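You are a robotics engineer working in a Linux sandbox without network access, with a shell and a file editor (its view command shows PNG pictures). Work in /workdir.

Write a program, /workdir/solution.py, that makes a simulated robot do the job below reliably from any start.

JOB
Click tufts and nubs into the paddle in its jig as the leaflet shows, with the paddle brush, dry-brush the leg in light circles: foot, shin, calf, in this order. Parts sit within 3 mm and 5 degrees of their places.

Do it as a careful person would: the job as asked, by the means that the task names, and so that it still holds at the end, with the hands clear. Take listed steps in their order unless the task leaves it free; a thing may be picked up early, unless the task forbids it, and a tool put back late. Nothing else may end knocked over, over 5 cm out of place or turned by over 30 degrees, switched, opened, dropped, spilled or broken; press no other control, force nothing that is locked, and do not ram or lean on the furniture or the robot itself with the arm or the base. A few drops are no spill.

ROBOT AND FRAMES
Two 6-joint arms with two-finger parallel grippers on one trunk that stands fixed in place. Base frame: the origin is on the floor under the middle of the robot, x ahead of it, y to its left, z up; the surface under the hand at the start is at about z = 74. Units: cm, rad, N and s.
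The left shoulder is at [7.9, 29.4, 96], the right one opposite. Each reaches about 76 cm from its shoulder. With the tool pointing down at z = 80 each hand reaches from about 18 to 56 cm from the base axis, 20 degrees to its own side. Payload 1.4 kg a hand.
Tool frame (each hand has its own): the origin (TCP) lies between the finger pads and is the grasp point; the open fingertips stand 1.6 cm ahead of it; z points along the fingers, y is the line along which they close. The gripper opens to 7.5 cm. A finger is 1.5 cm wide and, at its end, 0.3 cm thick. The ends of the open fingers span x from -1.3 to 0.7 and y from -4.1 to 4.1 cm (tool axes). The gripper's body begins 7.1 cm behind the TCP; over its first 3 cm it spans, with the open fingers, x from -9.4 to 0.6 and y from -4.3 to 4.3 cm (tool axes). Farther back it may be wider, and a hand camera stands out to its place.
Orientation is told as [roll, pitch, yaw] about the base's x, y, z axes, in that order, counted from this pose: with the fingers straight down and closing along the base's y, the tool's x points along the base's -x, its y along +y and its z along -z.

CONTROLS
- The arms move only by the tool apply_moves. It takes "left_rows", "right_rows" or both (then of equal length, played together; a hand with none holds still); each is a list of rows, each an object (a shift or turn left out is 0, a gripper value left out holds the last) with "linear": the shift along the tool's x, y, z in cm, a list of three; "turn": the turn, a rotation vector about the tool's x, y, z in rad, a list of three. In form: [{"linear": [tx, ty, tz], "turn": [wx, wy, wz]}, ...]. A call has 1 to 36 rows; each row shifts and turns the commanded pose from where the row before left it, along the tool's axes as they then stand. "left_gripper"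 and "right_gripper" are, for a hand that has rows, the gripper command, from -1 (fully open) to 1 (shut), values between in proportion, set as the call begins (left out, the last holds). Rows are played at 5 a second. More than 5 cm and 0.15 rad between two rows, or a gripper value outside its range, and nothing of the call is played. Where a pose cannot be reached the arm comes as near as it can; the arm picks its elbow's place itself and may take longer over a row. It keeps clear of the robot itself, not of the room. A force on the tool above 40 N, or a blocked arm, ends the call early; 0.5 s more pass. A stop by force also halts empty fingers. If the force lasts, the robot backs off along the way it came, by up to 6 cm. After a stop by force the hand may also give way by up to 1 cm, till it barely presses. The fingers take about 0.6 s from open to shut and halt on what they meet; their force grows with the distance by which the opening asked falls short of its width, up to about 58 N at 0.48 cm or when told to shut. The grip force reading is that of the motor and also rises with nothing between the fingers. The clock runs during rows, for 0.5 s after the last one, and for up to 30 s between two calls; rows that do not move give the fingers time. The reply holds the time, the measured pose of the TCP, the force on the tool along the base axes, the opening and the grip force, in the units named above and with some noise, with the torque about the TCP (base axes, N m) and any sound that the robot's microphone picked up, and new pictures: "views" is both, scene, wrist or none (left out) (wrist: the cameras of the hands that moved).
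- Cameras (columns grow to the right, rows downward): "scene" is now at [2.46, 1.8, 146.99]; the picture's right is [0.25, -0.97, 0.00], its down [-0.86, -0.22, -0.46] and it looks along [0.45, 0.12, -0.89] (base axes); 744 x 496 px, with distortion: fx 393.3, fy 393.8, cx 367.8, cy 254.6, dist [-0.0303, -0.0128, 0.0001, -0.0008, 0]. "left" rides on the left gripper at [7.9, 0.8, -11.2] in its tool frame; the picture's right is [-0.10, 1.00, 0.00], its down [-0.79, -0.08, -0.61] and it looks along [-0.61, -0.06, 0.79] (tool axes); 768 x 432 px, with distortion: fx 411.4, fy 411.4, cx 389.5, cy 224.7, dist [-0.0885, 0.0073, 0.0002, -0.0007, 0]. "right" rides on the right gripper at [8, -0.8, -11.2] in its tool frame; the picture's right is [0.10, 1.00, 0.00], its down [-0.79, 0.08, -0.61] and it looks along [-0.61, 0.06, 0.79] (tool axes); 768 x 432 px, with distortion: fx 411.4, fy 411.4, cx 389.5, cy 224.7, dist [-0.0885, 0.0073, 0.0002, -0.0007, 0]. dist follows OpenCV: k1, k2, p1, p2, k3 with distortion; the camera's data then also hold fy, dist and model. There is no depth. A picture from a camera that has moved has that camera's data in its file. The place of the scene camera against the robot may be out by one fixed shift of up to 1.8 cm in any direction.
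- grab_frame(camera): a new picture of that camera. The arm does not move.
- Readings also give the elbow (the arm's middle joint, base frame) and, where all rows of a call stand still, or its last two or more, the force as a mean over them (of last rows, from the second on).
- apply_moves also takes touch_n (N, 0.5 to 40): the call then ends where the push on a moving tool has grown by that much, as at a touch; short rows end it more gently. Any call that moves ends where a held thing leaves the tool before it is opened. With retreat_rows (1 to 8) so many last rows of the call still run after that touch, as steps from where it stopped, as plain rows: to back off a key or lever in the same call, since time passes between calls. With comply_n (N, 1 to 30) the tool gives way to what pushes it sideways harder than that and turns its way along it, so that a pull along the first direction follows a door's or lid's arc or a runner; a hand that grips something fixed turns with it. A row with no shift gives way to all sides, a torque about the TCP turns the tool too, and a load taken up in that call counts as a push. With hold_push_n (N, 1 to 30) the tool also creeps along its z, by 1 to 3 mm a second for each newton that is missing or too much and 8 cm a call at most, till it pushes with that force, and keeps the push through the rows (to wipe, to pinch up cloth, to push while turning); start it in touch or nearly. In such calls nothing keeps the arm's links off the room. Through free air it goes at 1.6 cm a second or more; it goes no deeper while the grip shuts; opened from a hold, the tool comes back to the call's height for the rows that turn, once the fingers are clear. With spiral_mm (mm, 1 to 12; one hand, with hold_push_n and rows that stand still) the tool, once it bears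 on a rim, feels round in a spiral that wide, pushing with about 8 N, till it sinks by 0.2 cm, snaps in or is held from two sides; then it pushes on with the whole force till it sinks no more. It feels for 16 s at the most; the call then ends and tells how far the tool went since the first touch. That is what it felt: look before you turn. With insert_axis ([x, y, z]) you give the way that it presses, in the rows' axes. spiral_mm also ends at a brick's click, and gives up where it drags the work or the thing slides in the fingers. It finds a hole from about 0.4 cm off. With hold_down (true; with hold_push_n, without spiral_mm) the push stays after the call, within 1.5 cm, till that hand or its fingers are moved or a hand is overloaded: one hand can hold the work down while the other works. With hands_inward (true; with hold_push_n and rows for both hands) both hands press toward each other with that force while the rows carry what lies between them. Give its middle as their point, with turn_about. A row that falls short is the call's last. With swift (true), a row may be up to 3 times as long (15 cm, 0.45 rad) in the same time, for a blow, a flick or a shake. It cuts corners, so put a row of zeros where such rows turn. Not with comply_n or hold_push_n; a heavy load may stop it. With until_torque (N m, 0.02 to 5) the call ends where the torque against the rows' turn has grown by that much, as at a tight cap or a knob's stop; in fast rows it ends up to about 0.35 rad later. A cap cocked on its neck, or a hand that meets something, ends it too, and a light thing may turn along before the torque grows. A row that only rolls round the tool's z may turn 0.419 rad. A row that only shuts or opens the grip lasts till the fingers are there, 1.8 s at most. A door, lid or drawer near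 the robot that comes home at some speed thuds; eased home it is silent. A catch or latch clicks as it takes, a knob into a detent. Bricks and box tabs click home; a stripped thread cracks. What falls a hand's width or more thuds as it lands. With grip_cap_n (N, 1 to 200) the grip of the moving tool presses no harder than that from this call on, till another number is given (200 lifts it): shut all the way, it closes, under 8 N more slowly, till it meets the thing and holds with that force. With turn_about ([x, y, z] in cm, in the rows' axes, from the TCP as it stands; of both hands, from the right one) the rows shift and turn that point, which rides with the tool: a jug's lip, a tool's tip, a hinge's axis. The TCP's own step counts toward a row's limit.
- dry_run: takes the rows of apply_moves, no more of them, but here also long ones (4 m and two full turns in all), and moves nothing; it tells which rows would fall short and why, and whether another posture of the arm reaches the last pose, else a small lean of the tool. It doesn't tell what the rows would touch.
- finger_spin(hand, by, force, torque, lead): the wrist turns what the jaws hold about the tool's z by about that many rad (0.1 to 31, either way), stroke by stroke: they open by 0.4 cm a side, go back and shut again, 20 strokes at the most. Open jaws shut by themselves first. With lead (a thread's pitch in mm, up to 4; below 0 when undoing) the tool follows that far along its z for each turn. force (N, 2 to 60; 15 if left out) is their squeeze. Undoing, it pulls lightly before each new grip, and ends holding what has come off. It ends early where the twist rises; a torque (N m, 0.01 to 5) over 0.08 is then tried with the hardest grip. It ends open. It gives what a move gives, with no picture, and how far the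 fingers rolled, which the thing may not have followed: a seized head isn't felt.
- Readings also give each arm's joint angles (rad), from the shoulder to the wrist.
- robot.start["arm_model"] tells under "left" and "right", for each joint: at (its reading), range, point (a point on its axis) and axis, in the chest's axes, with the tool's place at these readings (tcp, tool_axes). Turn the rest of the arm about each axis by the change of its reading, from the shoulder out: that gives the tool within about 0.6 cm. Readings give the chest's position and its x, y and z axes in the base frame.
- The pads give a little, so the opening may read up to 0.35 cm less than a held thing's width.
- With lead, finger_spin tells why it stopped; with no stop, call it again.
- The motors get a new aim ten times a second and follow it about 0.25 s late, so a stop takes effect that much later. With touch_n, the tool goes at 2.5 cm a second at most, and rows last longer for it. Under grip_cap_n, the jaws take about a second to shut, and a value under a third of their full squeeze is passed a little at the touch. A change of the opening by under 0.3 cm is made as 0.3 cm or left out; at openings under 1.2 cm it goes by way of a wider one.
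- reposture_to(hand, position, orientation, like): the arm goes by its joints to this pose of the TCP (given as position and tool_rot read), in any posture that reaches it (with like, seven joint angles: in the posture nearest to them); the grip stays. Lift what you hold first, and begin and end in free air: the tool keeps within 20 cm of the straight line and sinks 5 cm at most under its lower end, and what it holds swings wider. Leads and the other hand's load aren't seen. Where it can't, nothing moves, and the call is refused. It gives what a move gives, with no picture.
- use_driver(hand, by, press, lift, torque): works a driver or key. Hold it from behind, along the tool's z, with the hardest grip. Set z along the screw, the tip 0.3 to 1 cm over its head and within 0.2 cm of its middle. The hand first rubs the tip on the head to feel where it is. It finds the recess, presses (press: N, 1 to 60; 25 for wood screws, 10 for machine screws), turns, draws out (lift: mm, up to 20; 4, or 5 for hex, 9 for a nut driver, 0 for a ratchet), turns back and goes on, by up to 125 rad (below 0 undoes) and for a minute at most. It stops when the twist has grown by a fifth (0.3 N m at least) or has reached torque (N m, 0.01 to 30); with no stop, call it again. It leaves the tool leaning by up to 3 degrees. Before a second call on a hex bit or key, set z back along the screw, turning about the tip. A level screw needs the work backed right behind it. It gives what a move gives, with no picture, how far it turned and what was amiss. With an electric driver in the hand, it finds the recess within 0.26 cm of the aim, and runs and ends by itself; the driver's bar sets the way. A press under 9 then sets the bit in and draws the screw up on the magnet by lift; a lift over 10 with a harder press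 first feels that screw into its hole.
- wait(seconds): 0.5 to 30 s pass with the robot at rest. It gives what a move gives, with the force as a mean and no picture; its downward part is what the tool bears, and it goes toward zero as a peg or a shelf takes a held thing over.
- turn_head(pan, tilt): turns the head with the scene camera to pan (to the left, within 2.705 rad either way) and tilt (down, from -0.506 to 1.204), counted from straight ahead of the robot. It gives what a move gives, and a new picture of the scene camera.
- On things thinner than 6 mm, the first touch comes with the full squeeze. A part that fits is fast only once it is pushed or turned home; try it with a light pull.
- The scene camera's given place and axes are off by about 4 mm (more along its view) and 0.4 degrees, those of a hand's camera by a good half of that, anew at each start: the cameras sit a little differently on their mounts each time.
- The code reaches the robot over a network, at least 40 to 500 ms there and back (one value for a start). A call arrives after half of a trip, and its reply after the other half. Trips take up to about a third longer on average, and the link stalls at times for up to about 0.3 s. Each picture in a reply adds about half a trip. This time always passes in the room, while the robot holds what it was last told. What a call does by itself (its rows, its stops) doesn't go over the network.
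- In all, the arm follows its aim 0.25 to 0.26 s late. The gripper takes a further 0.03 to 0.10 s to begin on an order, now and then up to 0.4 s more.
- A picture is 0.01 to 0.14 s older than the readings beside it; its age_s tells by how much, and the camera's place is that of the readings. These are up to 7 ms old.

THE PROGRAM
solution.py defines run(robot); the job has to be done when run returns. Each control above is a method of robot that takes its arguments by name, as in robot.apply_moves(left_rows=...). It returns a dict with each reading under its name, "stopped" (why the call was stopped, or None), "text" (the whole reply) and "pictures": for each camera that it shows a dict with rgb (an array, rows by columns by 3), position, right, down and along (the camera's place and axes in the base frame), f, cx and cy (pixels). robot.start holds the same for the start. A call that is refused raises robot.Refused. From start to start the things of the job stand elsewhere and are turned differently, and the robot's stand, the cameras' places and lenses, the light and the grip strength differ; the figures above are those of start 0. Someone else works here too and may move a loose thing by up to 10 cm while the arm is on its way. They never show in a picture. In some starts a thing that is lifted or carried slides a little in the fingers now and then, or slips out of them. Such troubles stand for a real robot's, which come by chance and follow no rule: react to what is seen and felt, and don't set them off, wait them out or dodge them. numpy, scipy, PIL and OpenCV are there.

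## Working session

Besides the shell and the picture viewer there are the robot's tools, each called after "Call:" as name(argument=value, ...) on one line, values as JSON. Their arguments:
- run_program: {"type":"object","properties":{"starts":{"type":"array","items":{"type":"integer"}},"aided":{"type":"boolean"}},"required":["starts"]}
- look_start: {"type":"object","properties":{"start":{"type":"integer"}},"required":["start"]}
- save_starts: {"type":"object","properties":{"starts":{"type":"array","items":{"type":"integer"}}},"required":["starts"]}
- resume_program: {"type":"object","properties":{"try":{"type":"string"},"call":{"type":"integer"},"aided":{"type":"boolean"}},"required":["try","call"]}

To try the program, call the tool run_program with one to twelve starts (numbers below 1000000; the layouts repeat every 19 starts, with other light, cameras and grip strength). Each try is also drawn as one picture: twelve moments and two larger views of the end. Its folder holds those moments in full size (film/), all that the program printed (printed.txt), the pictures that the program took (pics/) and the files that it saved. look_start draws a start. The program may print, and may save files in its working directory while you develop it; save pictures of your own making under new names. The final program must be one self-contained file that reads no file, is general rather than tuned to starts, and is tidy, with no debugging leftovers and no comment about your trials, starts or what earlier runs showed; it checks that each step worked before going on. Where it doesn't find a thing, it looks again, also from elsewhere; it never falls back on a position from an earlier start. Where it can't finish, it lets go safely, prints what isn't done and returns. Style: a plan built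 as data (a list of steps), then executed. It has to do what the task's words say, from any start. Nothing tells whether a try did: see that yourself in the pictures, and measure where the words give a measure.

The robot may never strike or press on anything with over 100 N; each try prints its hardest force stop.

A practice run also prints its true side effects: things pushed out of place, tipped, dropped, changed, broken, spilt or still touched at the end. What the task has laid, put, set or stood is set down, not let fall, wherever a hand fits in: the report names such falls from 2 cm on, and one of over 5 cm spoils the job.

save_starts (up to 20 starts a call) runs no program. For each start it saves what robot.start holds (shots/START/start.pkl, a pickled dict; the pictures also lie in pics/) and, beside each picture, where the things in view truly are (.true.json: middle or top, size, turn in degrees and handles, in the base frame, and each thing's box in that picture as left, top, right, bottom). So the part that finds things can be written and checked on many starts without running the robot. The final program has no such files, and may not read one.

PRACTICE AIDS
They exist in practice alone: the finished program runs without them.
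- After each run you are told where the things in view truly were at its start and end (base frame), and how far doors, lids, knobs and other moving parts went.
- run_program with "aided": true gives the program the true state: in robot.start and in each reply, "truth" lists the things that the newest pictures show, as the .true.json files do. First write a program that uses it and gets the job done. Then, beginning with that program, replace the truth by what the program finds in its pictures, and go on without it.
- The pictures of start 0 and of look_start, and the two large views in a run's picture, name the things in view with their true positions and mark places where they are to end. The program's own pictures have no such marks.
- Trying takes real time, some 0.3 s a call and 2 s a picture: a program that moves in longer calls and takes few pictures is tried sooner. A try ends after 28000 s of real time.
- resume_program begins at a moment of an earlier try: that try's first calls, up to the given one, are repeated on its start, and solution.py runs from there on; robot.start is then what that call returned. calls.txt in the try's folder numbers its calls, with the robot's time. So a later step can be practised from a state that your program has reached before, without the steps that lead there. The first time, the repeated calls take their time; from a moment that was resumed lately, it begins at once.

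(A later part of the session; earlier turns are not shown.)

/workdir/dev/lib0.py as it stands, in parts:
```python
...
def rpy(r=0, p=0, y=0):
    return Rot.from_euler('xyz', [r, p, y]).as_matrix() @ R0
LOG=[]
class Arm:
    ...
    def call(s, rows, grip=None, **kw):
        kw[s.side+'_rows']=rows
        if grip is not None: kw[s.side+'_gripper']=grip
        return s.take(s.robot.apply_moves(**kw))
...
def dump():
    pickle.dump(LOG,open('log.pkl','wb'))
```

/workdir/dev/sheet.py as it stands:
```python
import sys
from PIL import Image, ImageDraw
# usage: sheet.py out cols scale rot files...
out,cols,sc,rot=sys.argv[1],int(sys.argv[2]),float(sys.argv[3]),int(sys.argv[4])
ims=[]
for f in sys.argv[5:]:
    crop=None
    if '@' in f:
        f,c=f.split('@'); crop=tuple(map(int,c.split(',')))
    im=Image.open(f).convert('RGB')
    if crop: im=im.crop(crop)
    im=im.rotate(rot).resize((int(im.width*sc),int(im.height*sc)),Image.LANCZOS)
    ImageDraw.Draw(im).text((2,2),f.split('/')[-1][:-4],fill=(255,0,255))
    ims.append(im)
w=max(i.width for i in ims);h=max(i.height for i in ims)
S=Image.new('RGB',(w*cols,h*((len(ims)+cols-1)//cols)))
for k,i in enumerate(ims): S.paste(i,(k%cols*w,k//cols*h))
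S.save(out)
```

```bash
cd /workdir; cat >> dev/lib0.py <<'EOF'
JOINTS=[0,1,3,4,5,6]
def rot(v):
    return cv2.Rodrigues(np.asarray(v,float))[0]
def rotvec(R):
    return Rot.from_matrix(R).as_rotvec()
class Kin:
    def __init__(s,start,side):
        m=start['arm_model'][side]
        s.at=np.array(m['at'])[JOINTS]; s.range=np.array(m['range'])[JOINTS]
        o=np.array([0,0,96.])
        s.P=np.array(m['point'])[JOINTS]+o; s.A=np.array(m['axis'])[JOINTS]; s.A/=np.linalg.norm(s.A,axis=1)[:,None]
        s.t=np.array(m['tcp'])+o; s.T=Rot.from_matrix(np.array(m['tool_axes']).T).as_matrix()
    def fk(s,q):
        R=np.eye(3); t=np.zeros(3); P=[];A=[]
        for i in range(6):
            P.append(R@s.P[i]+t); A.append(R@s.A[i])
            R=R@rot(s.A[i]*(q[i]-s.at[i])); t=P[-1]-R@s.P[i]
        p=R@s.t+t; P=np.array(P);A=np.array(A)
        return p,R@s.T,np.c_[np.cross(A,p-P),A].T
    def ik(s,p,R,q):
        q=np.array(q,float)
        for i in range(60):
            p1,R1,J=s.fk(q); e=np.r_[p-p1,20*rotvec(R@R1.T)]
            if np.linalg.norm(e)<1e-4: break
            J=J*np.array([1,1,1,20,20,20])[:,None]
            d=np.linalg.solve(J.T@J+0.05*np.eye(6),J.T@e)
            q=np.clip(q+d*min(1,0.4/np.abs(d).max()),*s.range.T)
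        return q,np.linalg.norm(e)
EOF
cat > dev/an2.py <<'EOF'
import sys; sys.path.insert(0,'dev')
from lib0 import *
L=pickle.load(open('runs/003_start0/log.pkl','rb'))
k=Kin(L[0],'left')
pc=np.array([46,15.3,83.]);Rc=rpy(0,-.25,0)
steps=[np.zeros(3)]*5+[np.eye(3)[a]*s*.1 for a in range(3) for s in (1,-1) for i in range(8)]
np.set_printoptions(precision=2,formatter={'float':lambda x:'%6.2f'%x})
for r,d in list(zip(L[3:],steps)):
    pc=pc+d
    q0=np.array(r['left_joint angles'])[JOINTS]
    q,_=k.ik(np.array(r['left_position']),rpy(*r['left_tool_rot']),q0)
    qc,_=k.ik(pc,Rc,q0)
    J=k.fk(q)[2]
    print((q-q0)*1e3,(qc-q)*1e3,-J.T@np.r_[np.array(r['left_ft_force'])/100,r['left_torque']])
EOF
python3 dev/an2.py | awk 'NR<23 || NR%2==0'
```

```text
[ -1.05   0.09  -1.09   1.05  -0.83   0.07] [ -0.99   5.23  -8.51  -8.53   8.79   8.75] [  0.02  -0.25  -1.18  -0.93   0.04   0.09]
[ -0.98  -0.67   0.35  -0.72  -0.56  -0.14] [ -1.06   5.99  -9.95  -4.75   8.51   7.96] [ -0.51  -0.64  -1.39  -0.98   0.23   0.08]
[ -0.54  -0.26   0.10  -0.84  -0.46   0.29] [ -1.50   5.58  -9.70  -4.63   8.42   7.53] [  0.39  -0.29  -1.28  -1.00  -0.09   0.12]
[ -0.62   0.07   1.54  -0.62  -0.48   0.21] [ -1.42   5.25  -9.14  -4.85   8.43   7.60] [  0.06  -0.69  -1.50  -1.03   0.03   0.09]
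[ -0.42   1.33  -0.57   0.24  -0.43   0.40] [ -1.61   3.99  -7.03  -5.72   8.39   7.41] [  0.47  -0.14  -0.70  -0.59  -0.13   0.10]
[ -0.98  -0.29   0.29  -1.10   0.13  -0.55] [ -1.86   1.98  -3.54  -2.15   7.64   7.58] [  0.03  -0.51  -1.61  -1.22   0.04   0.13]
[  0.47   0.16  -0.99   0.53  -0.06  -0.29] [ -2.11  -1.10   1.06  -1.56   7.64   6.55] [ -0.06  -0.37  -1.48  -1.19   0.05   0.09]
[  1.02   0.58  -2.05   1.33   0.72   0.08] [ -1.45  -1.12   1.43  -0.11   6.68   5.39] [ -0.07  -0.28  -1.45  -1.16   0.05   0.08]
[  0.78  -1.31   0.28  -0.53   0.41  -0.60] [ -2.00   2.15  -0.62   4.02   6.80   5.30] [  0.12  -0.79  -1.66  -1.08   0.00   0.08]
[  1.23  -1.49   2.32  -2.30   0.84  -0.24] [ -1.24   2.75  -0.41   4.06   6.19   4.17] [  0.11  -0.51  -1.48  -1.07  -0.01   0.11]
[  0.12  -1.26   0.46  -0.61   1.06   1.63] [ -0.92   1.93   2.68   1.66   5.79   2.54] [ -0.28  -0.29  -1.44  -1.17   0.12   0.05]
[  0.18  -1.88   2.54  -1.06   1.07   1.69] [ -1.76   4.98  -1.20   2.42   5.59   1.72] [ -0.11  -0.79  -1.55  -1.00   0.04   0.05]
[  0.26  -2.19   3.44  -2.72   0.85   0.79] [ -1.62   4.72  -2.92   4.40   5.63   1.85] [ -0.39  -0.44  -1.46  -1.09   0.17   0.00]
[  1.13  -0.57   1.12  -2.03   0.82  -0.33] [ -2.71  -0.34   5.22   1.39   5.84   2.74] [ -0.31  -0.10  -0.02   0.04   0.15   0.01]
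[  0.88  -1.43   2.24  -0.87   1.34  -0.21] [ -3.67  -2.90   6.90  -2.09   5.50   3.38] [  0.08   0.45   0.92   0.65  -0.03   0.01]
[  0.03   1.81  -1.54   1.40  -0.16  -0.72] [ -2.04  -7.55  12.45  -6.65   7.19   4.65] [  0.17   0.13   0.95   0.83  -0.07   0.01]
[  0.72  -0.05   1.45  -0.23   0.58   0.31] [ -1.94  -9.10  10.20  -7.29   6.63   4.39] [ -0.03   0.23   1.10   0.88   0.05  -0.03]
[  1.06   0.62   0.66   0.09   0.62   0.90] [ -1.49 -11.17  11.72  -9.87   6.78   4.58] [ -0.25   0.49   1.57   1.19   0.11  -0.08]
[ -0.32   1.05  -0.80   0.51   1.22  -0.17] [ -1.32  -9.99   9.88 -12.54   6.36   6.43] [ -0.14   0.06   1.47   1.31   0.10  -0.05]
[  0.26  -0.37  -2.08   0.90  -1.40  -1.27] [  0.90  -8.94   7.82 -15.15   8.17   8.30] [ -0.09   0.31   1.54   1.25   0.06  -0.09]
[ -0.44   1.01  -0.52   0.06  -1.11  -0.00] [  0.41  -9.68   9.92 -16.53   8.07   7.82] [ -0.05   0.57   1.86   1.38   0.03  -0.03]
[  0.49  -0.24   0.69  -0.88  -0.69  -1.19] [ -0.72  -9.71   9.86 -14.65   7.14   6.86] [  0.10   0.13   1.15   0.95  -0.00  -0.01]
[  0.11  -0.93  -0.48   0.10  -0.34   0.40] [ -2.75 -10.55  11.29 -15.73   5.75   0.97] [ -0.00  -0.23   0.81   0.85   0.03  -0.08]
[  0.09   0.75  -0.69   2.42  -1.11  -0.51] [ -2.15 -12.72  13.69 -17.12   5.49  -1.44] [  0.60   0.31   1.53   1.20  -0.18  -0.07]
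[  0.21   0.84   0.77  -0.96  -0.10  -0.61] [ -1.71 -11.26   9.37 -11.77   3.45  -5.66] [ -0.39   0.56   1.70   1.22   0.19  -0.16]
[  0.33  -1.89   2.04  -2.49  -0.08  -0.50] [ -1.82  -7.53   3.10  -9.24   3.42  -5.77] [ -0.34   0.44   1.10   0.75   0.14  -0.12]
[  0.85  -0.93  -0.48   0.07  -0.29   0.09] [ -0.92  -6.03   1.49  -9.76   4.67  -2.04] [  0.29  -0.55  -0.43  -0.12  -0.08  -0.00]
[ -0.18  -0.89   1.11  -2.10  -1.11  -2.27] [  0.54  -3.59  -0.30  -5.53   6.52   3.64] [  0.40  -0.89  -1.07  -0.53  -0.16   0.09]
[  0.60  -0.66   2.43  -1.49   0.21   0.04] [ -0.83  -1.29   1.13  -4.04   6.24   5.63] [ -0.10  -0.88  -1.38  -0.78   0.08   0.07]
[  0.59  -0.21  -0.65   0.24   0.86  -0.12] [ -0.63  -1.97   1.28  -1.43   6.10   7.93] [  0.22  -0.75  -1.30  -0.80  -0.09   0.08]
[  0.51   1.22  -2.28   1.42   0.84  -0.20] [ -0.55  -4.38  -0.69   2.95   6.12   8.01] [  0.17  -1.19  -1.11  -0.39  -0.05   0.08]
[  1.07  -0.46  -0.74  -0.39   0.97   0.35] [ -1.10  -5.63   3.12   0.35   5.99   7.47] [  0.37  -0.66  -0.50  -0.09  -0.09   0.05]
[  0.20   0.70  -0.58   0.33   0.41  -0.17] [ -0.24  -7.68   4.23  -2.76   6.55   7.98] [ -0.04  -0.56  -0.19   0.14   0.05   0.01]
[ -0.96   0.52  -1.49   1.27   0.31   0.47] [ -1.08  -5.50   5.14  -3.69   6.65   7.34] [ -0.10  -0.34   0.78   0.90   0.07  -0.05]
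[ -0.69   0.96  -1.02   0.55   0.33   0.99] [ -1.35  -3.05   3.39  -7.58   6.63   6.82] [  0.23   0.68   1.23   0.78  -0.06  -0.00]
[ -1.44   1.25  -1.04   0.12  -0.49   0.41] [ -0.60  -0.41   5.08 -13.75   7.45   7.40] [ -0.04   0.13   0.26   0.14   0.06  -0.00]
[ -0.17   1.20   0.08   0.10  -0.00  -0.45] [  0.13   0.61   7.55 -15.29   6.96   8.27] [  0.36   0.21  -0.49  -0.60  -0.12   0.08]
```

```bash
cd /workdir; cat >> dev/lib0.py <<'EOF'
from scipy.optimize import least_squares, linear_sum_assignment
HOLES=np.array([(2.245,0),(0,0),(-2.245,0),(5.045,0),(3.63,1.865),(3.63,-1.865),(-1.143,2.527),(-1.143,-2.527),(1.313,2.57),(1.313,-2.57),(-3.395,1.733),(-3.395,-1.733)])
def Kmat(p): return np.array([[p['f'],0,p['cx']],[0,p['fy'],p['cy']],[0,0,1.]])
def holes(p):
    g=p['rgb'][...,0].astype(np.float32)
    bg=cv2.morphologyEx(cv2.GaussianBlur(g,(0,0),1),cv2.MORPH_CLOSE,cv2.getStructuringElement(cv2.MORPH_ELLIPSE,(45,45)))
    S=4
    m=cv2.resize(g/bg,None,fx=S,fy=S,interpolation=cv2.INTER_LINEAR)<0.62
    cs,_=cv2.findContours(m.astype(np.uint8),cv2.RETR_LIST,cv2.CHAIN_APPROX_NONE)
    out=[]
    for c in cs:
        a=cv2.contourArea(c)/S/S
        if a<80 or a>1500: continue
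        (x,y),(w,h),_=cv2.fitEllipse(c)
        if abs(np.pi*w*h/4/S/S/a-1)>0.015 or min(w,h)/max(w,h)<0.3 or not m[int(y),int(x)]: continue
        px=p['rgb'][int(y/S),int(x/S)]
        if px[1]>70 or bg[int(y/S),int(x/S)]<130: continue
        out.append(cv2.undistortPoints(((c.astype(float)+.5)/S-.5)[::6],Kmat(p),p['dist'])[:,0])
    return out
def pnp(r,side,centre):
    """true TCP pose from holes"""
    p=r['pictures'][side]; h=holes(p)
    Rc=Rot.from_matrix(np.array([p['right'],p['down'],p['along']]).T).as_matrix()
    c=np.array([np.r_[k.mean(0),1] for k in h])@Rc.T
    X=(p['position']+c*((78.2-p['position'][2])/c[:,2:]))[:,:2]
    M=HOLES+centre
    sh=min((x-m for x in X for m in M),key=lambda s:np.minimum(np.linalg.norm(X[:,None]-s-M[None],axis=2).min(1),1).sum())
    D=np.linalg.norm(X[:,None]-sh-M[None],axis=2)
    pairs=[(h[i],M[D[i].argmin()]) for i in range(len(h)) if D[i].min()<1]
    def res(d):
        R=rot(d[3:])@Rc; c=p['position']+d[:3]; out=[]
        for k,m in pairs:
            v=np.c_[k,np.ones(len(k))]@R.T; P=c+v*((78.2-c[2])/v[:,2:])
            out.append(np.linalg.norm(P[:,:2]-m,axis=1)-0.653)
        return np.concatenate(out)
    d=least_squares(res,np.zeros(6),loss='soft_l1',f_scale=0.02).x
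    tp=np.array(r[side+'_position']); dR=rot(d[3:])
    return p['position']+d[:3]+dR@(tp-p['position'])-tp, d[3:], len(pairs)
EOF
cat > dev/an3.py <<'EOF'
import sys; sys.path.insert(0,'dev')
from lib0 import *
for f,sl in (('002',slice(8,12)),('003',slice(1,None))):
  L=pickle.load(open(f'runs/{f}_start0/log.pkl','rb'))
  for r in L[sl]:
    if 'left' in r['pictures']:
        d,w,n=pnp(r,'left',np.array([46.5,15.3])); p=r['pictures']['left']; R=rpy(*r['left_tool_rot'])
        print(r['left_position'],r['left_tool_rot'],d,np.degrees(w),n, R.T@(p['position']-r['left_position']),R.T@p['along'])
EOF
python3 dev/an3.py; cat > dev/an4.py <<'EOF'
import sys; sys.path.insert(0,'dev')
from lib0 import *
import json
for s in range(19):
    r=pickle.load(open(f'shots/{s}/start.pkl','rb'))
    T=[t for c in ('left','scene') for t in json.load(open(f'shots/{s}/pics/000_{c}.true.json'))['things'] if t['name']=='paddle brush'][0]
    try:
        d,w,n=pnp(r,'left',np.array(T['centre'][:2])+[7.2,0]); print(s,d,np.degrees(w),n)
    except Exception as e: print(s,'x')
EOF
python3 dev/an4.py
```

```text
[44.32, 15.52, 89.99] [0.002, -0.023, -0.016] [-0.025  0.24   0.085] [ 0.991 -0.481  0.76 ] 12 [  7.888   0.762 -11.173] [-0.609 -0.059  0.791]
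[45.67, 15.22, 82.24] [0.0, 0.009, -0.001] [0.137 0.043 0.054] [ 1.129 -0.317  0.47 ] 12 [  7.922   0.752 -11.169] [-0.61 -0.06  0.79]
[45.67, 15.13, 82.92] [-0.007, 0.228, 0.01] [ 0.23  -0.044  0.044] [ 1.203 -1.17   0.385] 12 [  7.902   0.754 -11.179] [-0.608 -0.058  0.792]
[39.55, 15.46, 88.03] [-0.035, 0.009, -1.19] [-0.078  0.229  0.159] [ 1.528 -0.092  1.1  ] 10 [  7.925   0.836 -11.155] [-0.608 -0.06   0.792]
[33.83, 20.69, 98.5] [0.005, -0.009, -0.009] [-0.317  0.259  0.287] [ 0.696 -0.107  0.686] 12 [  7.916   0.764 -11.178] [-0.609 -0.059  0.791]
[45.53, 15.31, 82.99] [-0.002, -0.236, -0.011] [0.134 0.217 0.029] [0.828 0.302 0.848] 12 [  7.936   0.754 -11.136] [-0.609 -0.06   0.791]
[46.81, 15.13, 83.13] [-0.007, -0.254, -0.003] [ 0.106 -0.012  0.004] [0.737 0.089 0.62 ] 12 [  7.894   0.761 -11.157] [-0.608 -0.061  0.792]
[45.78, 15.29, 82.83] [0.0, -0.232, -0.009] [ 0.135  0.18  -0.102] [0.877 0.309 0.867] 12 [  7.921   0.768 -11.171] [-0.61  -0.06   0.791]
[45.76, 15.99, 82.77] [0.0, -0.236, 0.005] [ 0.092 -0.03  -0.11 ] [0.908 0.305 0.674] 12 [  7.909   0.782 -11.189] [-0.608 -0.061  0.791]
[45.89, 15.26, 82.98] [-0.003, -0.244, -0.009] [ 0.174  0.254 -0.036] [0.787 0.198 0.888] 12 [  7.942   0.733 -11.182] [-0.609 -0.059  0.791]
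[45.96, 15.18, 83.59] [-0.003, -0.244, -0.009] [ 0.124  0.203 -0.08 ] [0.805 0.262 0.862] 12 [  7.92    0.763 -11.146] [-0.61 -0.06  0.79]
[45.93, 15.25, 83.22] [-0.002, -0.243, -0.007] [0.145 0.12  0.05 ] [0.807 0.109 0.761] 12 [  7.939   0.775 -11.139] [-0.609 -0.061  0.791]
0 [-0.317  0.259  0.287] [ 0.696 -0.107  0.686] 12
1 x
2 x
3 [-0.543 -0.22   0.429] [-0.66  -2.086 -0.389] 11
4 [-0.216  1.495  0.317] [2.533 4.305 2.199] 12
5 [-0.173 -0.103  0.227] [-0.017 -1.146  4.43 ] 12
6 [-0.728 -0.33   0.688] [-0.644 -2.087  1.069] 9
7 [-1.869  0.642 -1.115] [ 0.843 -0.985 -0.415] 2
8 [-0.516  0.152  0.399] [ 1.155 -2.105  1.193] 10
9 [-0.57  -0.241  0.397] [-1.037 -2.792  0.07 ] 12
10 x
11 [-0.44   0.375  0.322] [ 0.878 -0.006 -1.047] 11
12 [-2.811  1.158  1.78 ] [-7.291 -4.379 -0.064] 2
13 [-0.563 -0.291  0.29 ] [ 0.325 -2.63  -2.849] 11
14 [-0.482 -0.127  0.317] [-1.947 -0.121 -3.353] 12
15 [0.23  1.388 0.082] [ 5.602  4.594 -1.594] 11
16 [-1.418  0.232  0.162] [-3.453 -5.801  3.255] 2
17 x
18 [-0.408  0.239  0.16 ] [ 0.277  1.296 -0.812] 11
```

```bash
cd /workdir; cat >> dev/lib0.py <<'EOF'
STILL={'linear':[0,0,0]}
class CArm(Arm):
    def __init__(s,robot,side):
        Arm.__init__(s,robot,side); s.sync(); s.kin=Kin(robot.start,side)
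    def sync(s): s.cp,s.cR=s.p.copy(),s.R.copy()
    def say(s,tag):
        r=s.r
        print(tag,s.side,'t',r['clock'],'p',s.p,'e',s.p-s.cp,np.degrees(rotvec(s.R@s.cR.T)).round(1),'F',s.f,r[s.side+'_torque'],'open',r[s.side+'_opening'],r[s.side+'_gripper_force'],r['stopped'],[l for l in r['text'].split('\n') if not l.startswith(('left_','right_','chest','head','clock','left joints','right joints'))])
    def go(s,p,R=None,step=4.0,still=1,tag='go',**kw):
        R=s.cR if R is None else R
        rows=s.rows(s.cp,s.cR,[(p,R)],step,0.145)+[STILL]*still
        s.cp,s.cR=np.array(p,float),R
        while len(rows)>36:
            s.call(rows[:36]); rows=rows[36:]
        r=s.call(rows,**kw); s.say(tag); return r
    def settle(s,p,R,n=2,**kw):
        for i in range(n):
            s.go(s.cp+0.8*(p-s.p),rot(0.8*rotvec(R@s.R.T))@s.cR,tag='settle',**(kw if i==n-1 else {}))
def near(r,p):
    T=[t for t in r.get('truth',[]) if 'centre' in t and ('nub' in t['name'] or 'tuft' in t['name'])]
    if T:
        t=min(T,key=lambda t:np.linalg.norm(np.array(t['centre'])-p)); print('   TRUTH',t)
EOF
cat > dev/e3.py <<'EOF'
def run(robot):
    L=CArm(robot,'left'); R=CArm(robot,'right')
    C=np.array([46.5,15.3])
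    R.go([39.5,-11,86],rpy(0,-0.55,1.57))
    W=rpy(0,-0.4,-0.4)
    L.go([46,15.3,84],W,views='wrist',grip=0.0)
    d,w,n=pnp(L.r,'left',C); print(d,w)
    Wc=rot(-w)@W
    for P,hole in (([39.5,3.8,79.2],3),([47,3.8,78.5],1)):
        P=np.array(P)
        L.go(P-d+[0,0,3],Wc); L.settle(P-d+[0,0,3],Wc,1,views='wrist')
        L.go(P-d,Wc); L.settle(P-d,Wc,2,views='wrist')
        LOG.append(robot.grab_frame(camera='right'))
        L.go(L.cp,grip=1,views='wrist',tag='shut',grip_cap_n=30); near(L.r,L.p)
        LOG.append(robot.grab_frame(camera='right'))
        L.go(L.cp+[0,0,4.5],step=1,views='wrist',tag='lift'); near(L.r,L.p)
        LOG.append(robot.grab_frame(camera='right'))
        H=np.r_[C+HOLES[hole],78.2+P[2]-75.85+0.5]
        L.go(H-d+[0,0,1]); L.go(H-d); L.settle(H-d,Wc,1,views='wrist')
        for i in range(2):
            d,w,n=pnp(L.r,'left',C); print(d,w,n,'true tcp - H',L.p+d-H); near(L.r,L.p)
            L.settle(H-d,Wc,1,views='wrist')
        near(L.r,L.p)
        ax=(L.cR.T@[0,0,-1]).tolist()
        if hole==3:
            for i in range(9):
                L.go(L.cp-[0,0,.4],views='wrist' if i%2 else 'none',tag='down'); near(L.r,L.p)
        else:
            L.call([STILL]*10,hold_push_n=15,spiral_mm=4,insert_axis=ax,views='wrist'); L.say('push'); near(L.r,L.p); L.sync()
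            L.go(L.cp,tag='still')
        L.go(L.p,grip=-0.1,views='wrist',tag='open'); near(L.r,L.p)
        L.go(L.cp+[0,0,4],step=2,views='wrist',tag='up'); near(L.r,L.p)
    dump()
EOF
cat dev/lib0.py dev/e3.py > solution.py
```

```text
(no output)
```

Call:
run_program(starts=[0], aided=true)

```text
start 0: the program ran to its end; ended at 84 s after 47 calls; force stops 0; side effects: none; picture: runs/004_start0/film.png
truly, at the start (base frame, cm): massage nub middle [32.0, -7.2, 77.2], turned -90.0 degrees; massage nub middle [39.5, -12.7, 77.2], turned -90.0 degrees; massage nub middle [47.0, 3.8, 77.2], turned -90.0 degrees; pale bristle tuft middle [32.0, 3.8, 77.5], turned -90.0 degrees; dark bristle tuft middle [39.5, -1.7, 77.5], turned -90.0 degrees; pale bristle tuft middle [47.0, -12.7, 77.5], turned -90.0 degrees; dark bristle tuft middle [32.0, -12.7, 77.5], turned -90.0 degrees; pale bristle tuft middle [39.5, -7.2, 77.5], turned -90.0 degrees; dark bristle tuft middle [47.0, -7.2, 77.5], turned -90.0 degrees; pale bristle tuft middle [47.0, -1.7, 77.5], turned -90.0 degrees; dark bristle tuft middle [32.0, -1.7, 77.5], turned -90.0 degrees; pale bristle tuft middle [39.5, 3.8, 77.5], turned -90.0 degrees; paddle brush middle [39.3, 15.3, 77.4], turned -90.0 degrees; practice leg middle [39.5, 44.3, 77.3], turned -90.0 degrees; brush work board middle [39.5, 23.8, 75.7], turned -90.0 degrees; purple face cloth middle [30.3, -36.5, 76.8], its own corners [[32.5, -25.3, 74.3], [36.1, -37.0, 74.5], [26.8, -48.0, 74.3], [36.6, -34.8, 78.6]], 21% lying open
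truly, at the end (base frame, cm): massage nub middle [32.0, -7.2, 77.2], turned -90.0 degrees; massage nub middle [39.5, -12.7, 77.2], turned -90.0 degrees; massage nub middle [46.7, 15.5, 78.8], turned -91.0 degrees; pale bristle tuft middle [32.0, 3.8, 77.5], turned -90.0 degrees; dark bristle tuft middle [39.5, -1.7, 77.5], turned -90.0 degrees; pale bristle tuft middle [47.0, -12.7, 77.5], turned -90.0 degrees; dark bristle tuft middle [32.0, -12.7, 77.5], turned -90.0 degrees; pale bristle tuft middle [39.5, -7.2, 77.5], turned -90.0 degrees; dark bristle tuft middle [47.0, -7.2, 77.5], turned -90.0 degrees; pale bristle tuft middle [47.0, -1.7, 77.5], turned -90.0 degrees; dark bristle tuft middle [32.0, -1.7, 77.5], turned -90.0 degrees; pale bristle tuft middle [51.6, 15.4, 79.1], turned -92.0 degrees; paddle brush middle [39.6, 15.6, 77.4], turned -91.0 degrees; practice leg middle [39.5, 44.3, 77.3], turned -90.0 degrees; brush work board middle [39.5, 23.8, 75.7], turned -90.0 degrees; leaflet middle [72.0, 14.3, 87.3], turned -78.0 degrees
. ] F [ 4.9 -2.  -1.3] [0.02, 0.03, 0.07] open 1.23 28.5 None []
go left t 60.8 p [46.35 15.2  81.36] e [0.011 0.142 0.027] [0.3 0.3 0.7] F [0.7 1.  1.6] [0.06, 0.02, 0.04] open 1.23 28.5 None []
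settle left t 62.0 p [46.33 15.07 81.34] e [0.    0.125 0.028] [0.4 0.3 0.7] F [0.  0.5 1.7] [0.03, 0.06, 0.03] open 1.23 28.6 None []
[-0.126  0.107 -0.062] [0.019 0.011 0.031] 6 true tcp - H [-0.296 -0.123 -0.072]
   TRUTH {'name': 'massage nub', 'centre': [46.3, 15.4, 80.0], 'size': [1.4, 1.4, 2.6], 'yaw': -89.0, 'tilt': 1, 'foot_top_z': [78.7, 81.3]}
settle left t 63.6 p [46.62 15.1  81.41] e [0.054 0.056 0.04 ] [0.3 0.  0.8] F [-0.8 -0.2  1.5] [0.01, 0.0, 0.05] open 1.23 28.4 None []
[-0.2   -0.089 -0.076] [0.02  0.013 0.026] 6 true tcp - H [-0.08  -0.289 -0.016]
   TRUTH {'name': 'massage nub', 'centre': [46.5, 15.2, 80.1], 'size': [1.4, 1.4, 2.6], 'yaw': -90.0, 'tilt': 1, 'foot_top_z': [78.7, 81.4]}
settle left t 65.1 p [46.54 15.34 81.3 ] e [-0.09   0.065 -0.083] [0.2 0.  0.6] F [0.2 0.3 0.5] [0.07, 0.01, 0.04] open 1.23 27.9 None []
   TRUTH {'name': 'massage nub', 'centre': [46.4, 15.5, 79.9], 'size': [1.4, 1.4, 2.6], 'yaw': -90.0, 'tilt': 1, 'foot_top_z': [78.6, 81.3]}
push left t 78.9 p [46.71 15.43 80.11] e [ 0.08   0.155 -1.273] [-2.4 -1.7  0.2] F [-1.6  0.6  5.2] [0.23, -0.08, 0.06] open 1.26 30.8 stopped in row 10 (left hand): it sank and bears again, or is held from two sides; the commanded pose is now the measured one ['the left tool went since the first touch: [0.04, 0.05, -0.1]', 'heard: snap', 'stopped in row 10 (left hand): it sank and bears again, or is held from two sides; the commanded pose is now the measured one']
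   TRUTH {'name': 'massage nub', 'centre': [46.6, 15.4, 78.8], 'size': [1.4, 1.4, 2.6], 'yaw': -91.0, 'tilt': 1, 'foot_top_z': [77.5, 80.1]}
still left t 80.3 p [46.72 15.42 80.12] e [ 0.01 -0.01  0.01] [-0.  -0.1  0. ] F [-2.1 -0.4  3.9] [0.11, -0.06, -0.01] open 1.26 31.3 None []
open left t 81.8 p [46.66 15.12 80.21] e [-0.06 -0.3   0.09] [-0.7  0.1 -0.2] F [-0.1 -1.   2. ] [0.0, 0.0, -0.02] open 4.17 0.0 None []
   TRUTH {'name': 'massage nub', 'centre': [46.7, 15.5, 78.8], 'size': [1.4, 1.4, 2.6], 'yaw': -91.0, 'tilt': 0, 'foot_top_z': [77.5, 80.1]}
up left t 83.4 p [46.77 15.36 83.89] e [ 0.05 -0.06 -0.23] [-0.2 -0.   0.2] F [ 1.1 -1.  -2.3] [-0.06, -0.04, 0.0] open 4.17 0.0 None []
   TRUTH {'name': 'massage nub', 'centre': [46.7, 15.5, 78.8], 'size': [1.4, 1.4, 2.6], 'yaw': -91.0, 'tilt': 0, 'foot_top_z': [77.5, 80.1]}
```

```bash
cd /workdir; D=$(ls -d runs/* | tail -1); cat $D/printed.txt | cut -c1-330 | sed 's/  */ /g; s/, .box.*//' | head -62; ls $D/pics/*.png | xargs -n1 basename | tr '\n' ' '
```

```text
go right t 3.3 p [ 39.37 -11.22 86.14] e [-0.13 -0.22 0.14] [-0.9 0.3 -0.8] F [-0.5 -0.1 1.7] [-0.06, 0.05, -0.03] open 7.49 0.1 None []
go left t 5.5 p [45.62 15.59 84.1 ] e [-0.38 0.29 0.1 ] [0.4 0.8 1.1] F [-0.1 -0.1 1.6] [0.0, 0.0, 0.05] open 3.81 0.1 None []
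[ 0.035 0.311 -0.041] [0.018 0.008 0.023]
go left t 7.7 p [39.17 3.46 82.15] e [-0.295 -0.029 -0.091] [ 0.2 0.6 -0.8] F [-4.2 2.5 0.2] [-0.03, 0.06, -0.06] open 3.81 0.1 None []
settle left t 8.9 p [39.52 3.44 82.27] e [-0.181 -0.072 -0.043] [ 0. 0.5 -0.9] F [ 0.1 -0.8 0.2] [0.01, 0.07, -0.11] open 3.81 0.1 None []
go left t 10.3 p [39.24 3.56 79.15] e [-0.225 0.071 -0.091] [ 0.2 0.5 -0.2] F [-3. 1.7 0.9] [0.03, 0.04, 0.01] open 3.81 0.1 None []
settle left t 11.6 p [39.39 3.49 79.24] e [-0.255 0.058 -0.073] [ 0.2 0.7 -0.3] F [-2.1 1.5 -0.1] [0.04, 0.06, -0.04] open 3.81 0.0 None []
settle left t 12.9 p [39.49 3.46 79.27] e [-0.215 0.03 -0.044] [ 0.2 0.8 -0.3] F [-3.4 2. 2. ] [0.01, 0.01, -0.04] open 3.81 0.1 None []
shut left t 15.8 p [39.56 3.32 79.3 ] e [-0.145 -0.11 -0.014] [ 0.1 0.4 -0.4] F [-3.2 2.2 -0.3] [0.0, 0.05, -0.02] open 1.65 26.5 None []
 TRUTH {'name': 'pale bristle tuft', 'centre': [39.5, 3.7, 77.5], 'size': [1.8, 1.8, 3.3], 'yaw': -90.0, 'tilt': 0, 'foot_top_z': [75.9, 79.2]}
lift left t 18.8 p [39.64 3.3 83.59] e [-0.065 -0.13 -0.224] [-0.1 0.2 -0.5] F [ 2.3 -2. -1.7] [-0.03, -0.02, -0.05] open 1.65 26.9 None []
 TRUTH {'name': 'pale bristle tuft', 'centre': [39.6, 3.7, 81.7], 'size': [1.8, 1.8, 3.3], 'yaw': -90.0, 'tilt': 0, 'foot_top_z': [80.1, 83.4]}
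go left t 21.6 p [51.84 15.03 83.37] e [0.33 0.041 0.279] [-0.1 -0.7 0.8] F [-4.8 1.1 -0.4] [0.02, -0.05, 0.07] open 1.65 25.7 None []
go left t 22.9 p [51.51 15.07 82.4 ] e [-0. 0.081 0.309] [0.3 0.3 0.7] F [ 0.9 -0.4 1. ] [0.03, 0.01, 0.02] open 1.65 26.7 None []
settle left t 24.2 p [51.47 15.04 82.07] e [-0.04 0.116 0.227] [0.2 0.1 0.7] F [-0.6 0.1 1.7] [0.04, 0.08, 0.06] open 1.65 26.6 None []
[0.123 0.24 0.05 ] [0.02 0.003 0.023] 6 true tcp - H [ 0.048 -0.02 0.07 ]
 TRUTH {'name': 'pale bristle tuft', 'centre': [51.3, 15.3, 80.4], 'size': [1.8, 1.8, 3.3], 'yaw': -90.0, 'tilt': 1, 'foot_top_z': [78.7, 82.1]}
settle left t 25.8 p [51.39 15.03 81.9 ] e [-0.081 0.091 0.113] [ 0.3 -0. 0.5] F [-4. 1.9 0.4] [0.03, 0.02, 0.0] open 1.65 27.0 None []
[0.161 0.242 0.017] [0.023 0.006 0.024] 6 true tcp - H [ 0.006 -0.028 -0.133]
 TRUTH {'name': 'pale bristle tuft', 'centre': [51.3, 15.4, 80.2], 'size': [1.8, 1.8, 3.3], 'yaw': -90.0, 'tilt': 1, 'foot_top_z': [78.6, 81.9]}
settle left t 27.4 p [51.41 15.05 81.93] e [-0.056 0.088 0.036] [ 0.3 -0.1 0.3] F [-1.3 -0.4 0.1] [0.02, -0.01, 0.04] open 1.65 26.8 None []
 TRUTH {'name': 'pale bristle tuft', 'centre': [51.3, 15.4, 80.2], 'size': [1.8, 1.8, 3.3], 'yaw': -90.0, 'tilt': 1, 'foot_top_z': [78.6, 81.9]}
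down left t 28.8 p [51.34 15.04 81.67] e [-0.126 0.078 0.176] [0.4 0.1 0.3] F [0.6 0. 1.6] [0.04, 0.02, 0.04] open 1.65 26.7 None []
 TRUTH {'name': 'pale bristle tuft', 'centre': [51.2, 15.4, 80.0], 'size': [1.8, 1.8, 3.3], 'yaw': -90.0, 'tilt': 1, 'foot_top_z': [78.3, 81.7]}
down left t 30.1 p [51.46 15.05 81.37] e [-0.006 0.088 0.276] [0.3 0. 0.4] F [ 0.3 -0.7 1.6] [0.04, 0.03, 0.05] open 1.65 26.3 None []
 TRUTH {'name': 'pale bristle tuft', 'centre': [51.3, 15.3, 79.7], 'size': [1.8, 1.8, 3.3], 'yaw': -90.0, 'tilt': 1, 'foot_top_z': [78.0, 81.4]}
down left t 31.6 p [51.4 15.02 80.89] e [-0.066 0.058 0.196] [0.2 0.1 0.3] F [ 0.2 -0.5 1.7] [0.04, 0.02, 0.02] open 1.65 26.5 None []
 TRUTH {'name': 'pale bristle tuft', 'centre': [51.2, 15.3, 79.2], 'size': [1.8, 1.8, 3.3], 'yaw': -90.0, 'tilt': 1, 'foot_top_z': [77.6, 80.9]}
down left t 32.9 p [51.43 15.02 80.76] e [-0.036 0.058 0.466] [0.2 0. 0.3] F [-2. 0.1 9.4] [0.09, 0.13, 0.04] open 1.65 26.4 None []
 TRUTH {'name': 'pale bristle tuft', 'centre': [51.3, 15.3, 79.2], 'size': [1.8, 1.8, 3.3], 'yaw': -90.0, 'tilt': 1, 'foot_top_z': [77.5, 80.9]}
down left t 34.4 p [51.47 15.06 80.68] e [0.004 0.098 0.786] [ 0.1 -0.2 0.4] F [-2.8 1.4 12.9] [0.08, 0.09, 0.05] open 1.65 26.5 None []
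 TRUTH {'name': 'pale bristle tuft', 'centre': [51.3, 15.3, 79.2], 'size': [1.8, 1.8, 3.3], 'yaw': -90.0, 'tilt': 2, 'foot_top_z': [77.5, 80.9]}
down left t 35.6 p [51.57 15.02 80.54] e [0.104 0.058 1.046] [-0. -0.4 0.4] F [-3.3 1. 16.6] [0.07, 0.04, 0.01] open 1.65 26.5 None ['heard: snap']
 TRUTH {'name': 'pale bristle tuft', 'centre': [51.4, 15.2, 79.1], 'size': [1.8, 1.8, 3.3], 'yaw': -91.0, 'tilt': 5, 'foot_top_z': [77.4, 80.9]}
down left t 37.6 p [51.57 15.06 80.3 ] e [0.104 0.098 1.206] [ 0. -0.2 0.3] F [-5.3 2.5 20.7] [0.05, 0.03, 0.06] open 1.61 28.5 None []
 TRUTH {'name': 'pale bristle tuft', 'centre': [51.4, 15.3, 79.1], 'size': [1.8, 1.8, 3.3], 'yaw': -91.0, 'tilt': 2, 'foot_top_z': [77.4, 80.8]}
down left t 38.9 p [51.71 14.94 79.84] e [ 0.244 -0.022 1.146] [-0.2 -0.3 0.3] F [-3.8 2.1 17.6] [0.08, 0.06, 0.05] open 1.54 25.8 None []
 TRUTH {'name': 'pale bristle tuft', 'centre': [51.4, 15.3, 79.1], 'size': [1.8, 1.8, 3.3], 'yaw': -92.0, 'tilt': 1, 'foot_top_z': [77.4, 80.8]}
down left t 40.6 p [51.74 14.88 79.7 ] e [ 0.274 -0.082 1.406] [-0.2 -0.5 0.2] F [-9.4 3.4 24.5] [0.12, 0.04, 0.05] open 1.54 28.0 None []
 TRUTH {'name': 'pale bristle tuft', 'centre': [51.5, 15.2, 79.1], 'size': [1.8, 1.8, 3.3], 'yaw': -92.0, 'tilt': 1, 'foot_top_z': [77.4, 80.8]}
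open left t 41.8 p [51.99 14.48 79.94] e [ 0.25 -0.4 0.24] [-1.2 -0.5 0.2] F [-5.1 0.9 0.9] [-0.05, -0.04, -0.04] open 4.13 0.5 None []
 TRUTH {'name': 'pale bristle tuft', 'centre': [51.5, 15.4, 79.1], 'size': [1.8, 1.8, 3.3], 'yaw': -92.0, 'tilt': 0, 'foot_top_z': [77.5, 80.8]}
up left t 43.5 p [51.83 14.58 83.42] e [ 0.09 -0.3 -0.28] [-0.5 -0. 0.2] F [ 1.2 -0.9 -2.2] [-0.03, -0.03, -0.03] open 4.13 0.1 None []
 TRUTH {'name': 'pale bristle tuft', 'centre': [51.5, 15.4, 79.1], 'size': [1.8, 1.8, 3.3], 'yaw': -91.0, 'tilt': 0, 'foot_top_z': [77.5, 80.8]}
go left t 45.6 p [46.65 3.62 81.51] e [-0.189 0.062 0.027] [-0.2 0.6 -0.7] F [-3.7 3.1 1.4] [0.0, 0.04, -0.05] open 4.13 0.1 None []
settle left t 46.9 p [46.85 3.6 81.49] e [-0.14 0.091 0.028] [-0.1 0.6 -0.8] F [-4.4 3.1 0.1] [-0.02, 0.07, -0.01] open 4.13 0.1 None []
go left t 48.3 p [46.88 3.64 78.62] e [0.041 0.082 0.137] [ 0.2 0.4 -0.1] F [0.1 0. 2.4] [0.03, 0.06, 0.0] open 4.13 0.0 None []
settle left t 49.6 p [46.86 3.55 78.52] e [0.054 0.057 0.146] [ 0. 0.2 -0.4] F [ 2. -2.3 7.3] [0.23, 0.03, 0.0] open 4.13 0.0 None []
settle left t 50.8 p [46.84 3.51 78.52] e [0.051 0.01 0.175] [-0. 0.1 -0.5] F [-0.5 1.2 4.5] [0.09, 0.03, -0.03] open 4.13 0.1 None []
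shut left t 54.2 p [46.95 3.42 78.54] e [ 0.161 -0.08 0.195] [-0.3 -0.3 -0.5] F [ 1.6 -1.6 6.5] [0.06, 0.03, 0.01] open 1.23 28.5 None []
 TRUTH {'name': 'massage nub', 'centre': [47.0, 3.8, 77.1], 'size': [1.4, 1.4, 2.6], 'yaw': -90.0, 'tilt': 0, 'foot_top_z': [75.8, 78.5]}
lift left t 57.0 p [46.93 3.49 82.41] e [ 0.141 -0.01 -0.435] [-0. 0.1 -0.4] F [-0.3 -0.2 -2.8] [-0.08, -0.04, 0.0] open 1.23 28.5 None []
 TRUTH {'name': 'massage nub', 'centre': [46.9, 3.9, 80.9], 'size': [1.4, 1.4, 2.6], 'yaw': -90.0, 'tilt': 1, 'foot_top_z': [79.5, 82.2]}
go left t 59.5 p [46.18 15.27 81.98] e [-0.159 0.212 -0.353] [0.5 0.9 1. ] F [ 4.9 -2. -1.3] [0.02, 0.03, 0.07] open 1.23 28.5 None []
go left t 60.8 p [46.35 15.2 81.36] e [0.011 0.142 0.027] [0.3 0.3 0.7] F [0.7 1. 1.6] [0.06, 0.02, 0.04] open 1.23 28.5 None []
settle left t 62.0 p [46.33 15.07 81.34] e [0. 0.125 0.028] [0.4 0.3 0.7] F [0. 0.5 1.7] [0.03, 0.06, 0.03] open 1.23 28.6 None []
[-0.126 0.107 -0.062] [0.019 0.011 0.031] 6 true tcp - H [-0.296 -0.123 -0.072]
 TRUTH {'name': 'massage nub', 'centre': [46.3, 15.4, 80.0], 'size': [1.4, 1.4, 2.6], 'yaw': -89.0, 'tilt': 1, 'foot_top_z': [78.7, 81.3]}
settle left t 63.6 p [46.62 15.1 81.41] e [0.054 0.056 0.04 ] [0.3 0. 0.8] F [-0.8 -0.2 1.5] [0.01, 0.0, 0.05] open 1.23 28.4 None []
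[-0.2 -0.089 -0.076] [0.02 0.013 0.026] 6 true tcp - H [-0.08 -0.289 -0.016]
 TRUTH {'name': 'massage nub', 'centre': [46.5, 15.2, 80.1], 'size': [1.4, 1.4, 2.6], 'yaw': -90.0, 'tilt': 1, 'foot_top_z': [78.7, 81.4]}
settle left t 65.1 p [46.54 15.34 81.3 ] e [-0.09 0.065 -0.083] [0.2 0. 0.6] F [0.2 0.3 0.5] [0.07, 0.01, 0.04] open 1.23 27.9 None []
000_left.png 000_right.png 000_scene.png 002_left.png 005_left.png 009_left.png 010_right.png 011_left.png 012_right.png 013_left.png 015_right.png 018_left.png 020_left.png 021_left.png 023_left.png 026_left.png 028_left.png 031_left.png 033_left.png 035_left.png 037_left.png 041_left.png 042_right.png 043_left.png 045_right.png 046_left.png 047_right.png 051_left.png 052_left.png 053_left.png 055_left.png 058_left.png 059_left.png 
```

```bash
cd /workdir; P=runs/004_start0/pics; C=@264,100,504,340; python3 dev/sheet.py v/a.png 3 2 180 $P/012_right.png@264,160,504,400 $P/015_right.png@264,180,504,420 $P/047_right.png@164,160,404,400 $P/013_left.png@264,40,504,280 $P/021_left.png@264,60,504,300 $P/053_left.png@264,60,504,300; python3 dev/sheet.py v/b.png 2 1 180 $P/046_left.png $P/059_left.png
```

```text
(no output)
```

View /workdir/v/a.png

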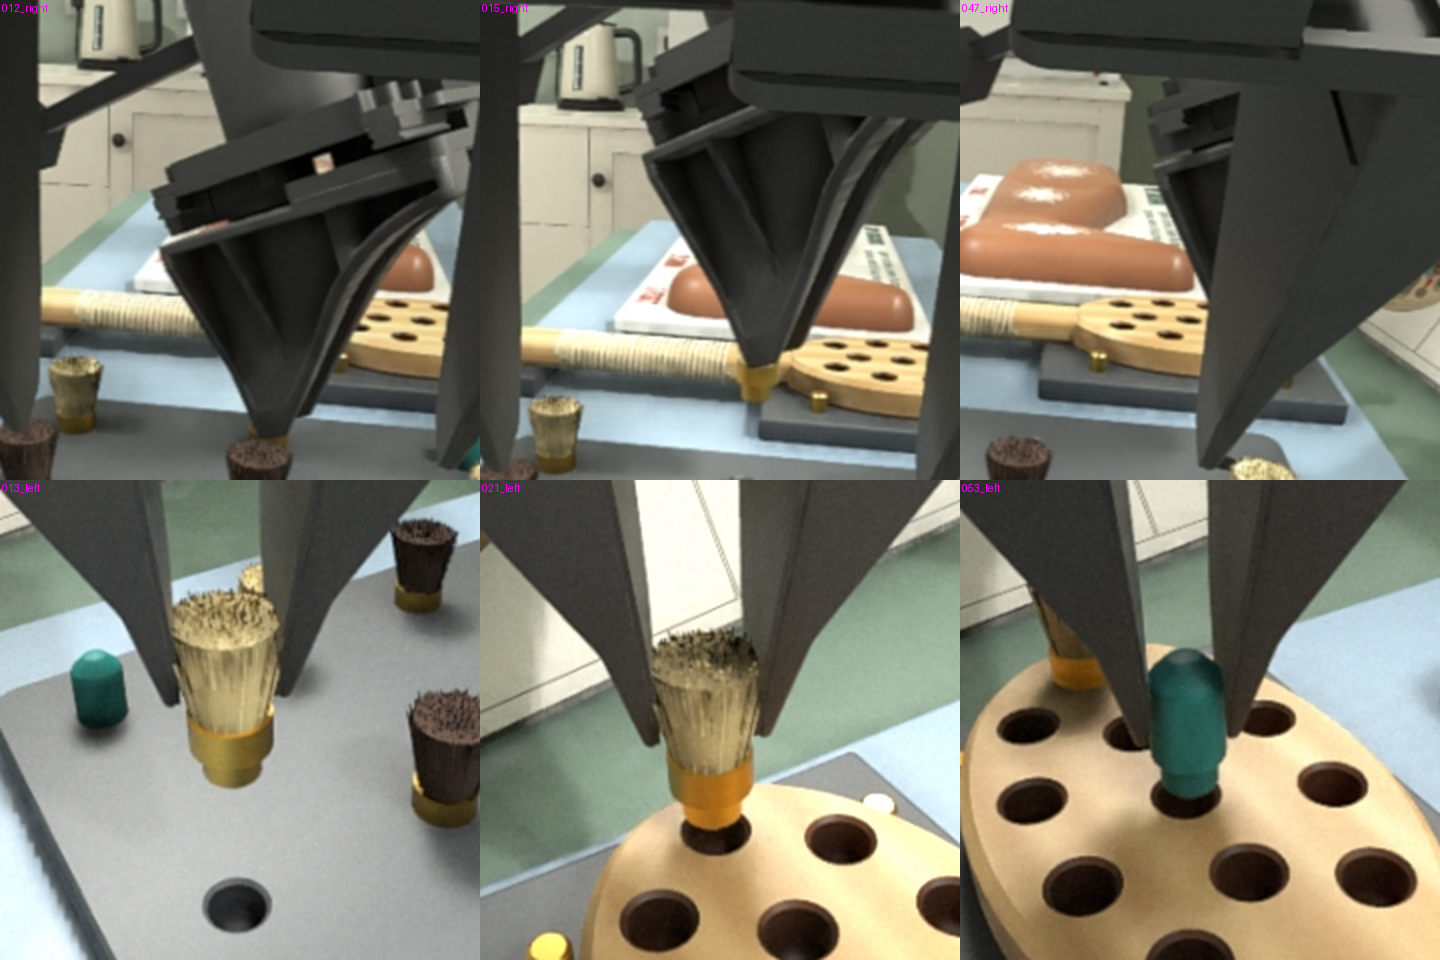

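View /workdir/v/b.png

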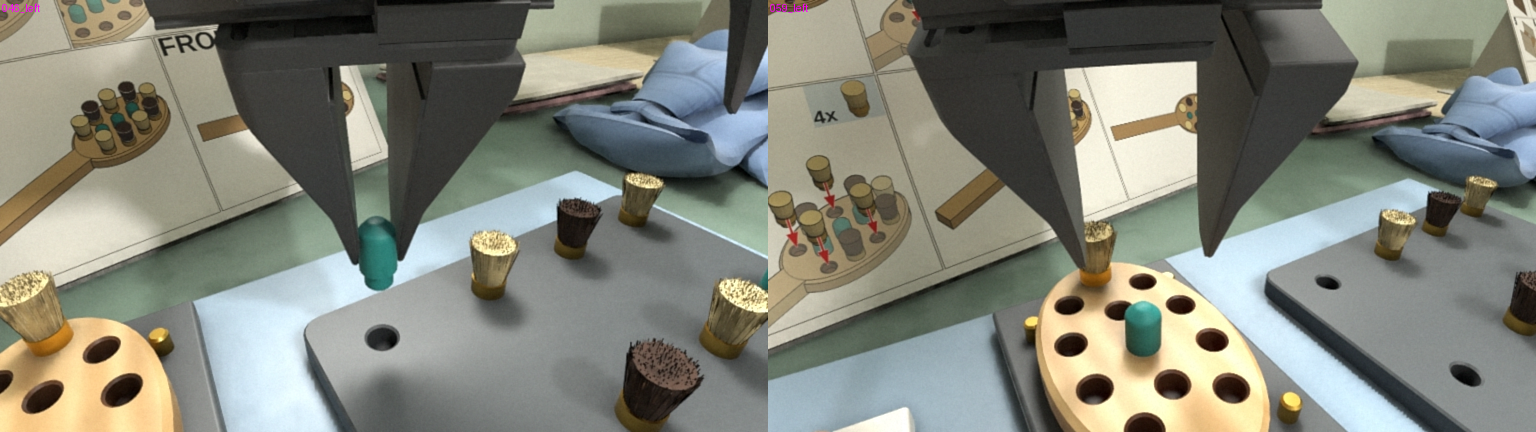

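```bash
cd /workdir
cat > dev/an5.py <<'EOF'
import sys; sys.path.insert(0,'dev')
from lib0 import *
from PIL import Image
def truecam(r,side,C):
    d,w,n=pnp(r,side,C); p=r['pictures'][side]; tp=np.array(r[side+'_position']); dR=rot(w)
    return tp+d-dR@(tp-p['position']), dR@Rot.from_matrix(np.array([p['right'],p['down'],p['along']]).T).as_matrix()
def ortho(r,side,z,x0,x1,y0,y1,s,C=np.array([46.5,15.3])):
    c,R=truecam(r,side,C); p=r['pictures'][side]
    xs=np.arange(x1,x0,-1/s); ys=np.arange(y1,y0,-1/s)
    X,Y=np.meshgrid(xs,ys,indexing='ij'); P=np.stack([X+C[0],Y+C[1],X*0+z],-1).reshape(-1,3)
    uv=cv2.projectPoints((P-c)@R,np.zeros(3),np.zeros(3),Kmat(p),p['dist'])[0].reshape(*X.shape,2).astype(np.float32)
    im=cv2.remap(p['rgb'],uv,None,cv2.INTER_CUBIC)
    for x in range(int(x0),int(x1)+1):
        for y in range(int(y0),int(y1)+1):
            cv2.circle(im,(round((y1-y)*s),round((x1-x)*s)),2 if x%5==0 and y%5==0 else 0,(255,0,0),-1)
    return im
if __name__=='__main__':
    L=pickle.load(open('runs/002_start0/log.pkl','rb'))
    a=ortho(L[0],'left',76.6,-20,10,-35,10,18); b=np.rot90(ortho(L[11],'left',78.2,-21,7,-5,5,29),-1)
    c=ortho(L[10],'left',78.2,-7.5,7.5,-5,5,55)
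    S=np.zeros((835,1370,3),np.uint8); S[:a.shape[0],:a.shape[1]]=a; S[540:540+b.shape[0],:b.shape[1]]=b; S[:c.shape[0],815:815+c.shape[1]]=c
    Image.fromarray(S).save('v/a.png')
    out=[]
    for side in ('left','right'):
        I=np.array([pickle.load(open(f'shots/{s}/start.pkl','rb'))['pictures'][side]['rgb'] for s in range(19)])
        out.append(I.mean(0)[130:,60:720].astype(np.uint8))
    Image.fromarray(np.hstack(out)).save('v/b.png')
    for s in range(8):
        r=pickle.load(open(f'shots/{s}/start.pkl','rb')); p=r['pictures']['left']; R=rpy(*r['left_tool_rot']); print(R.T@(p['position']-r['left_position']),R.T@p['along'],R.T@p['right'])
EOF
python3 dev/an5.py
```

```text
[  7.916   0.764 -11.178] [-0.609 -0.059  0.791] [-0.098  0.995 -0.001]
[  7.944   0.785 -11.191] [-0.608 -0.059  0.791] [-0.098  0.995 -0.001]
[  7.966   0.731 -11.169] [-0.61 -0.06  0.79] [-0.098  0.995  0.   ]
[  7.975   0.758 -11.179] [-0.609 -0.06   0.791] [-0.097  0.995  0.001]
[  7.954   0.771 -11.167] [-0.608 -0.06   0.791] [-0.098  0.995  0.001]
[  7.949   0.839 -11.139] [-0.61 -0.06  0.79] [-0.098  0.995 -0.   ]
[  8.003   0.782 -11.162] [-0.61 -0.06  0.79] [-0.098  0.995  0.001]
[  7.962   0.727 -11.177] [-0.608 -0.06   0.792] [-0.098  0.995 -0.   ]
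```

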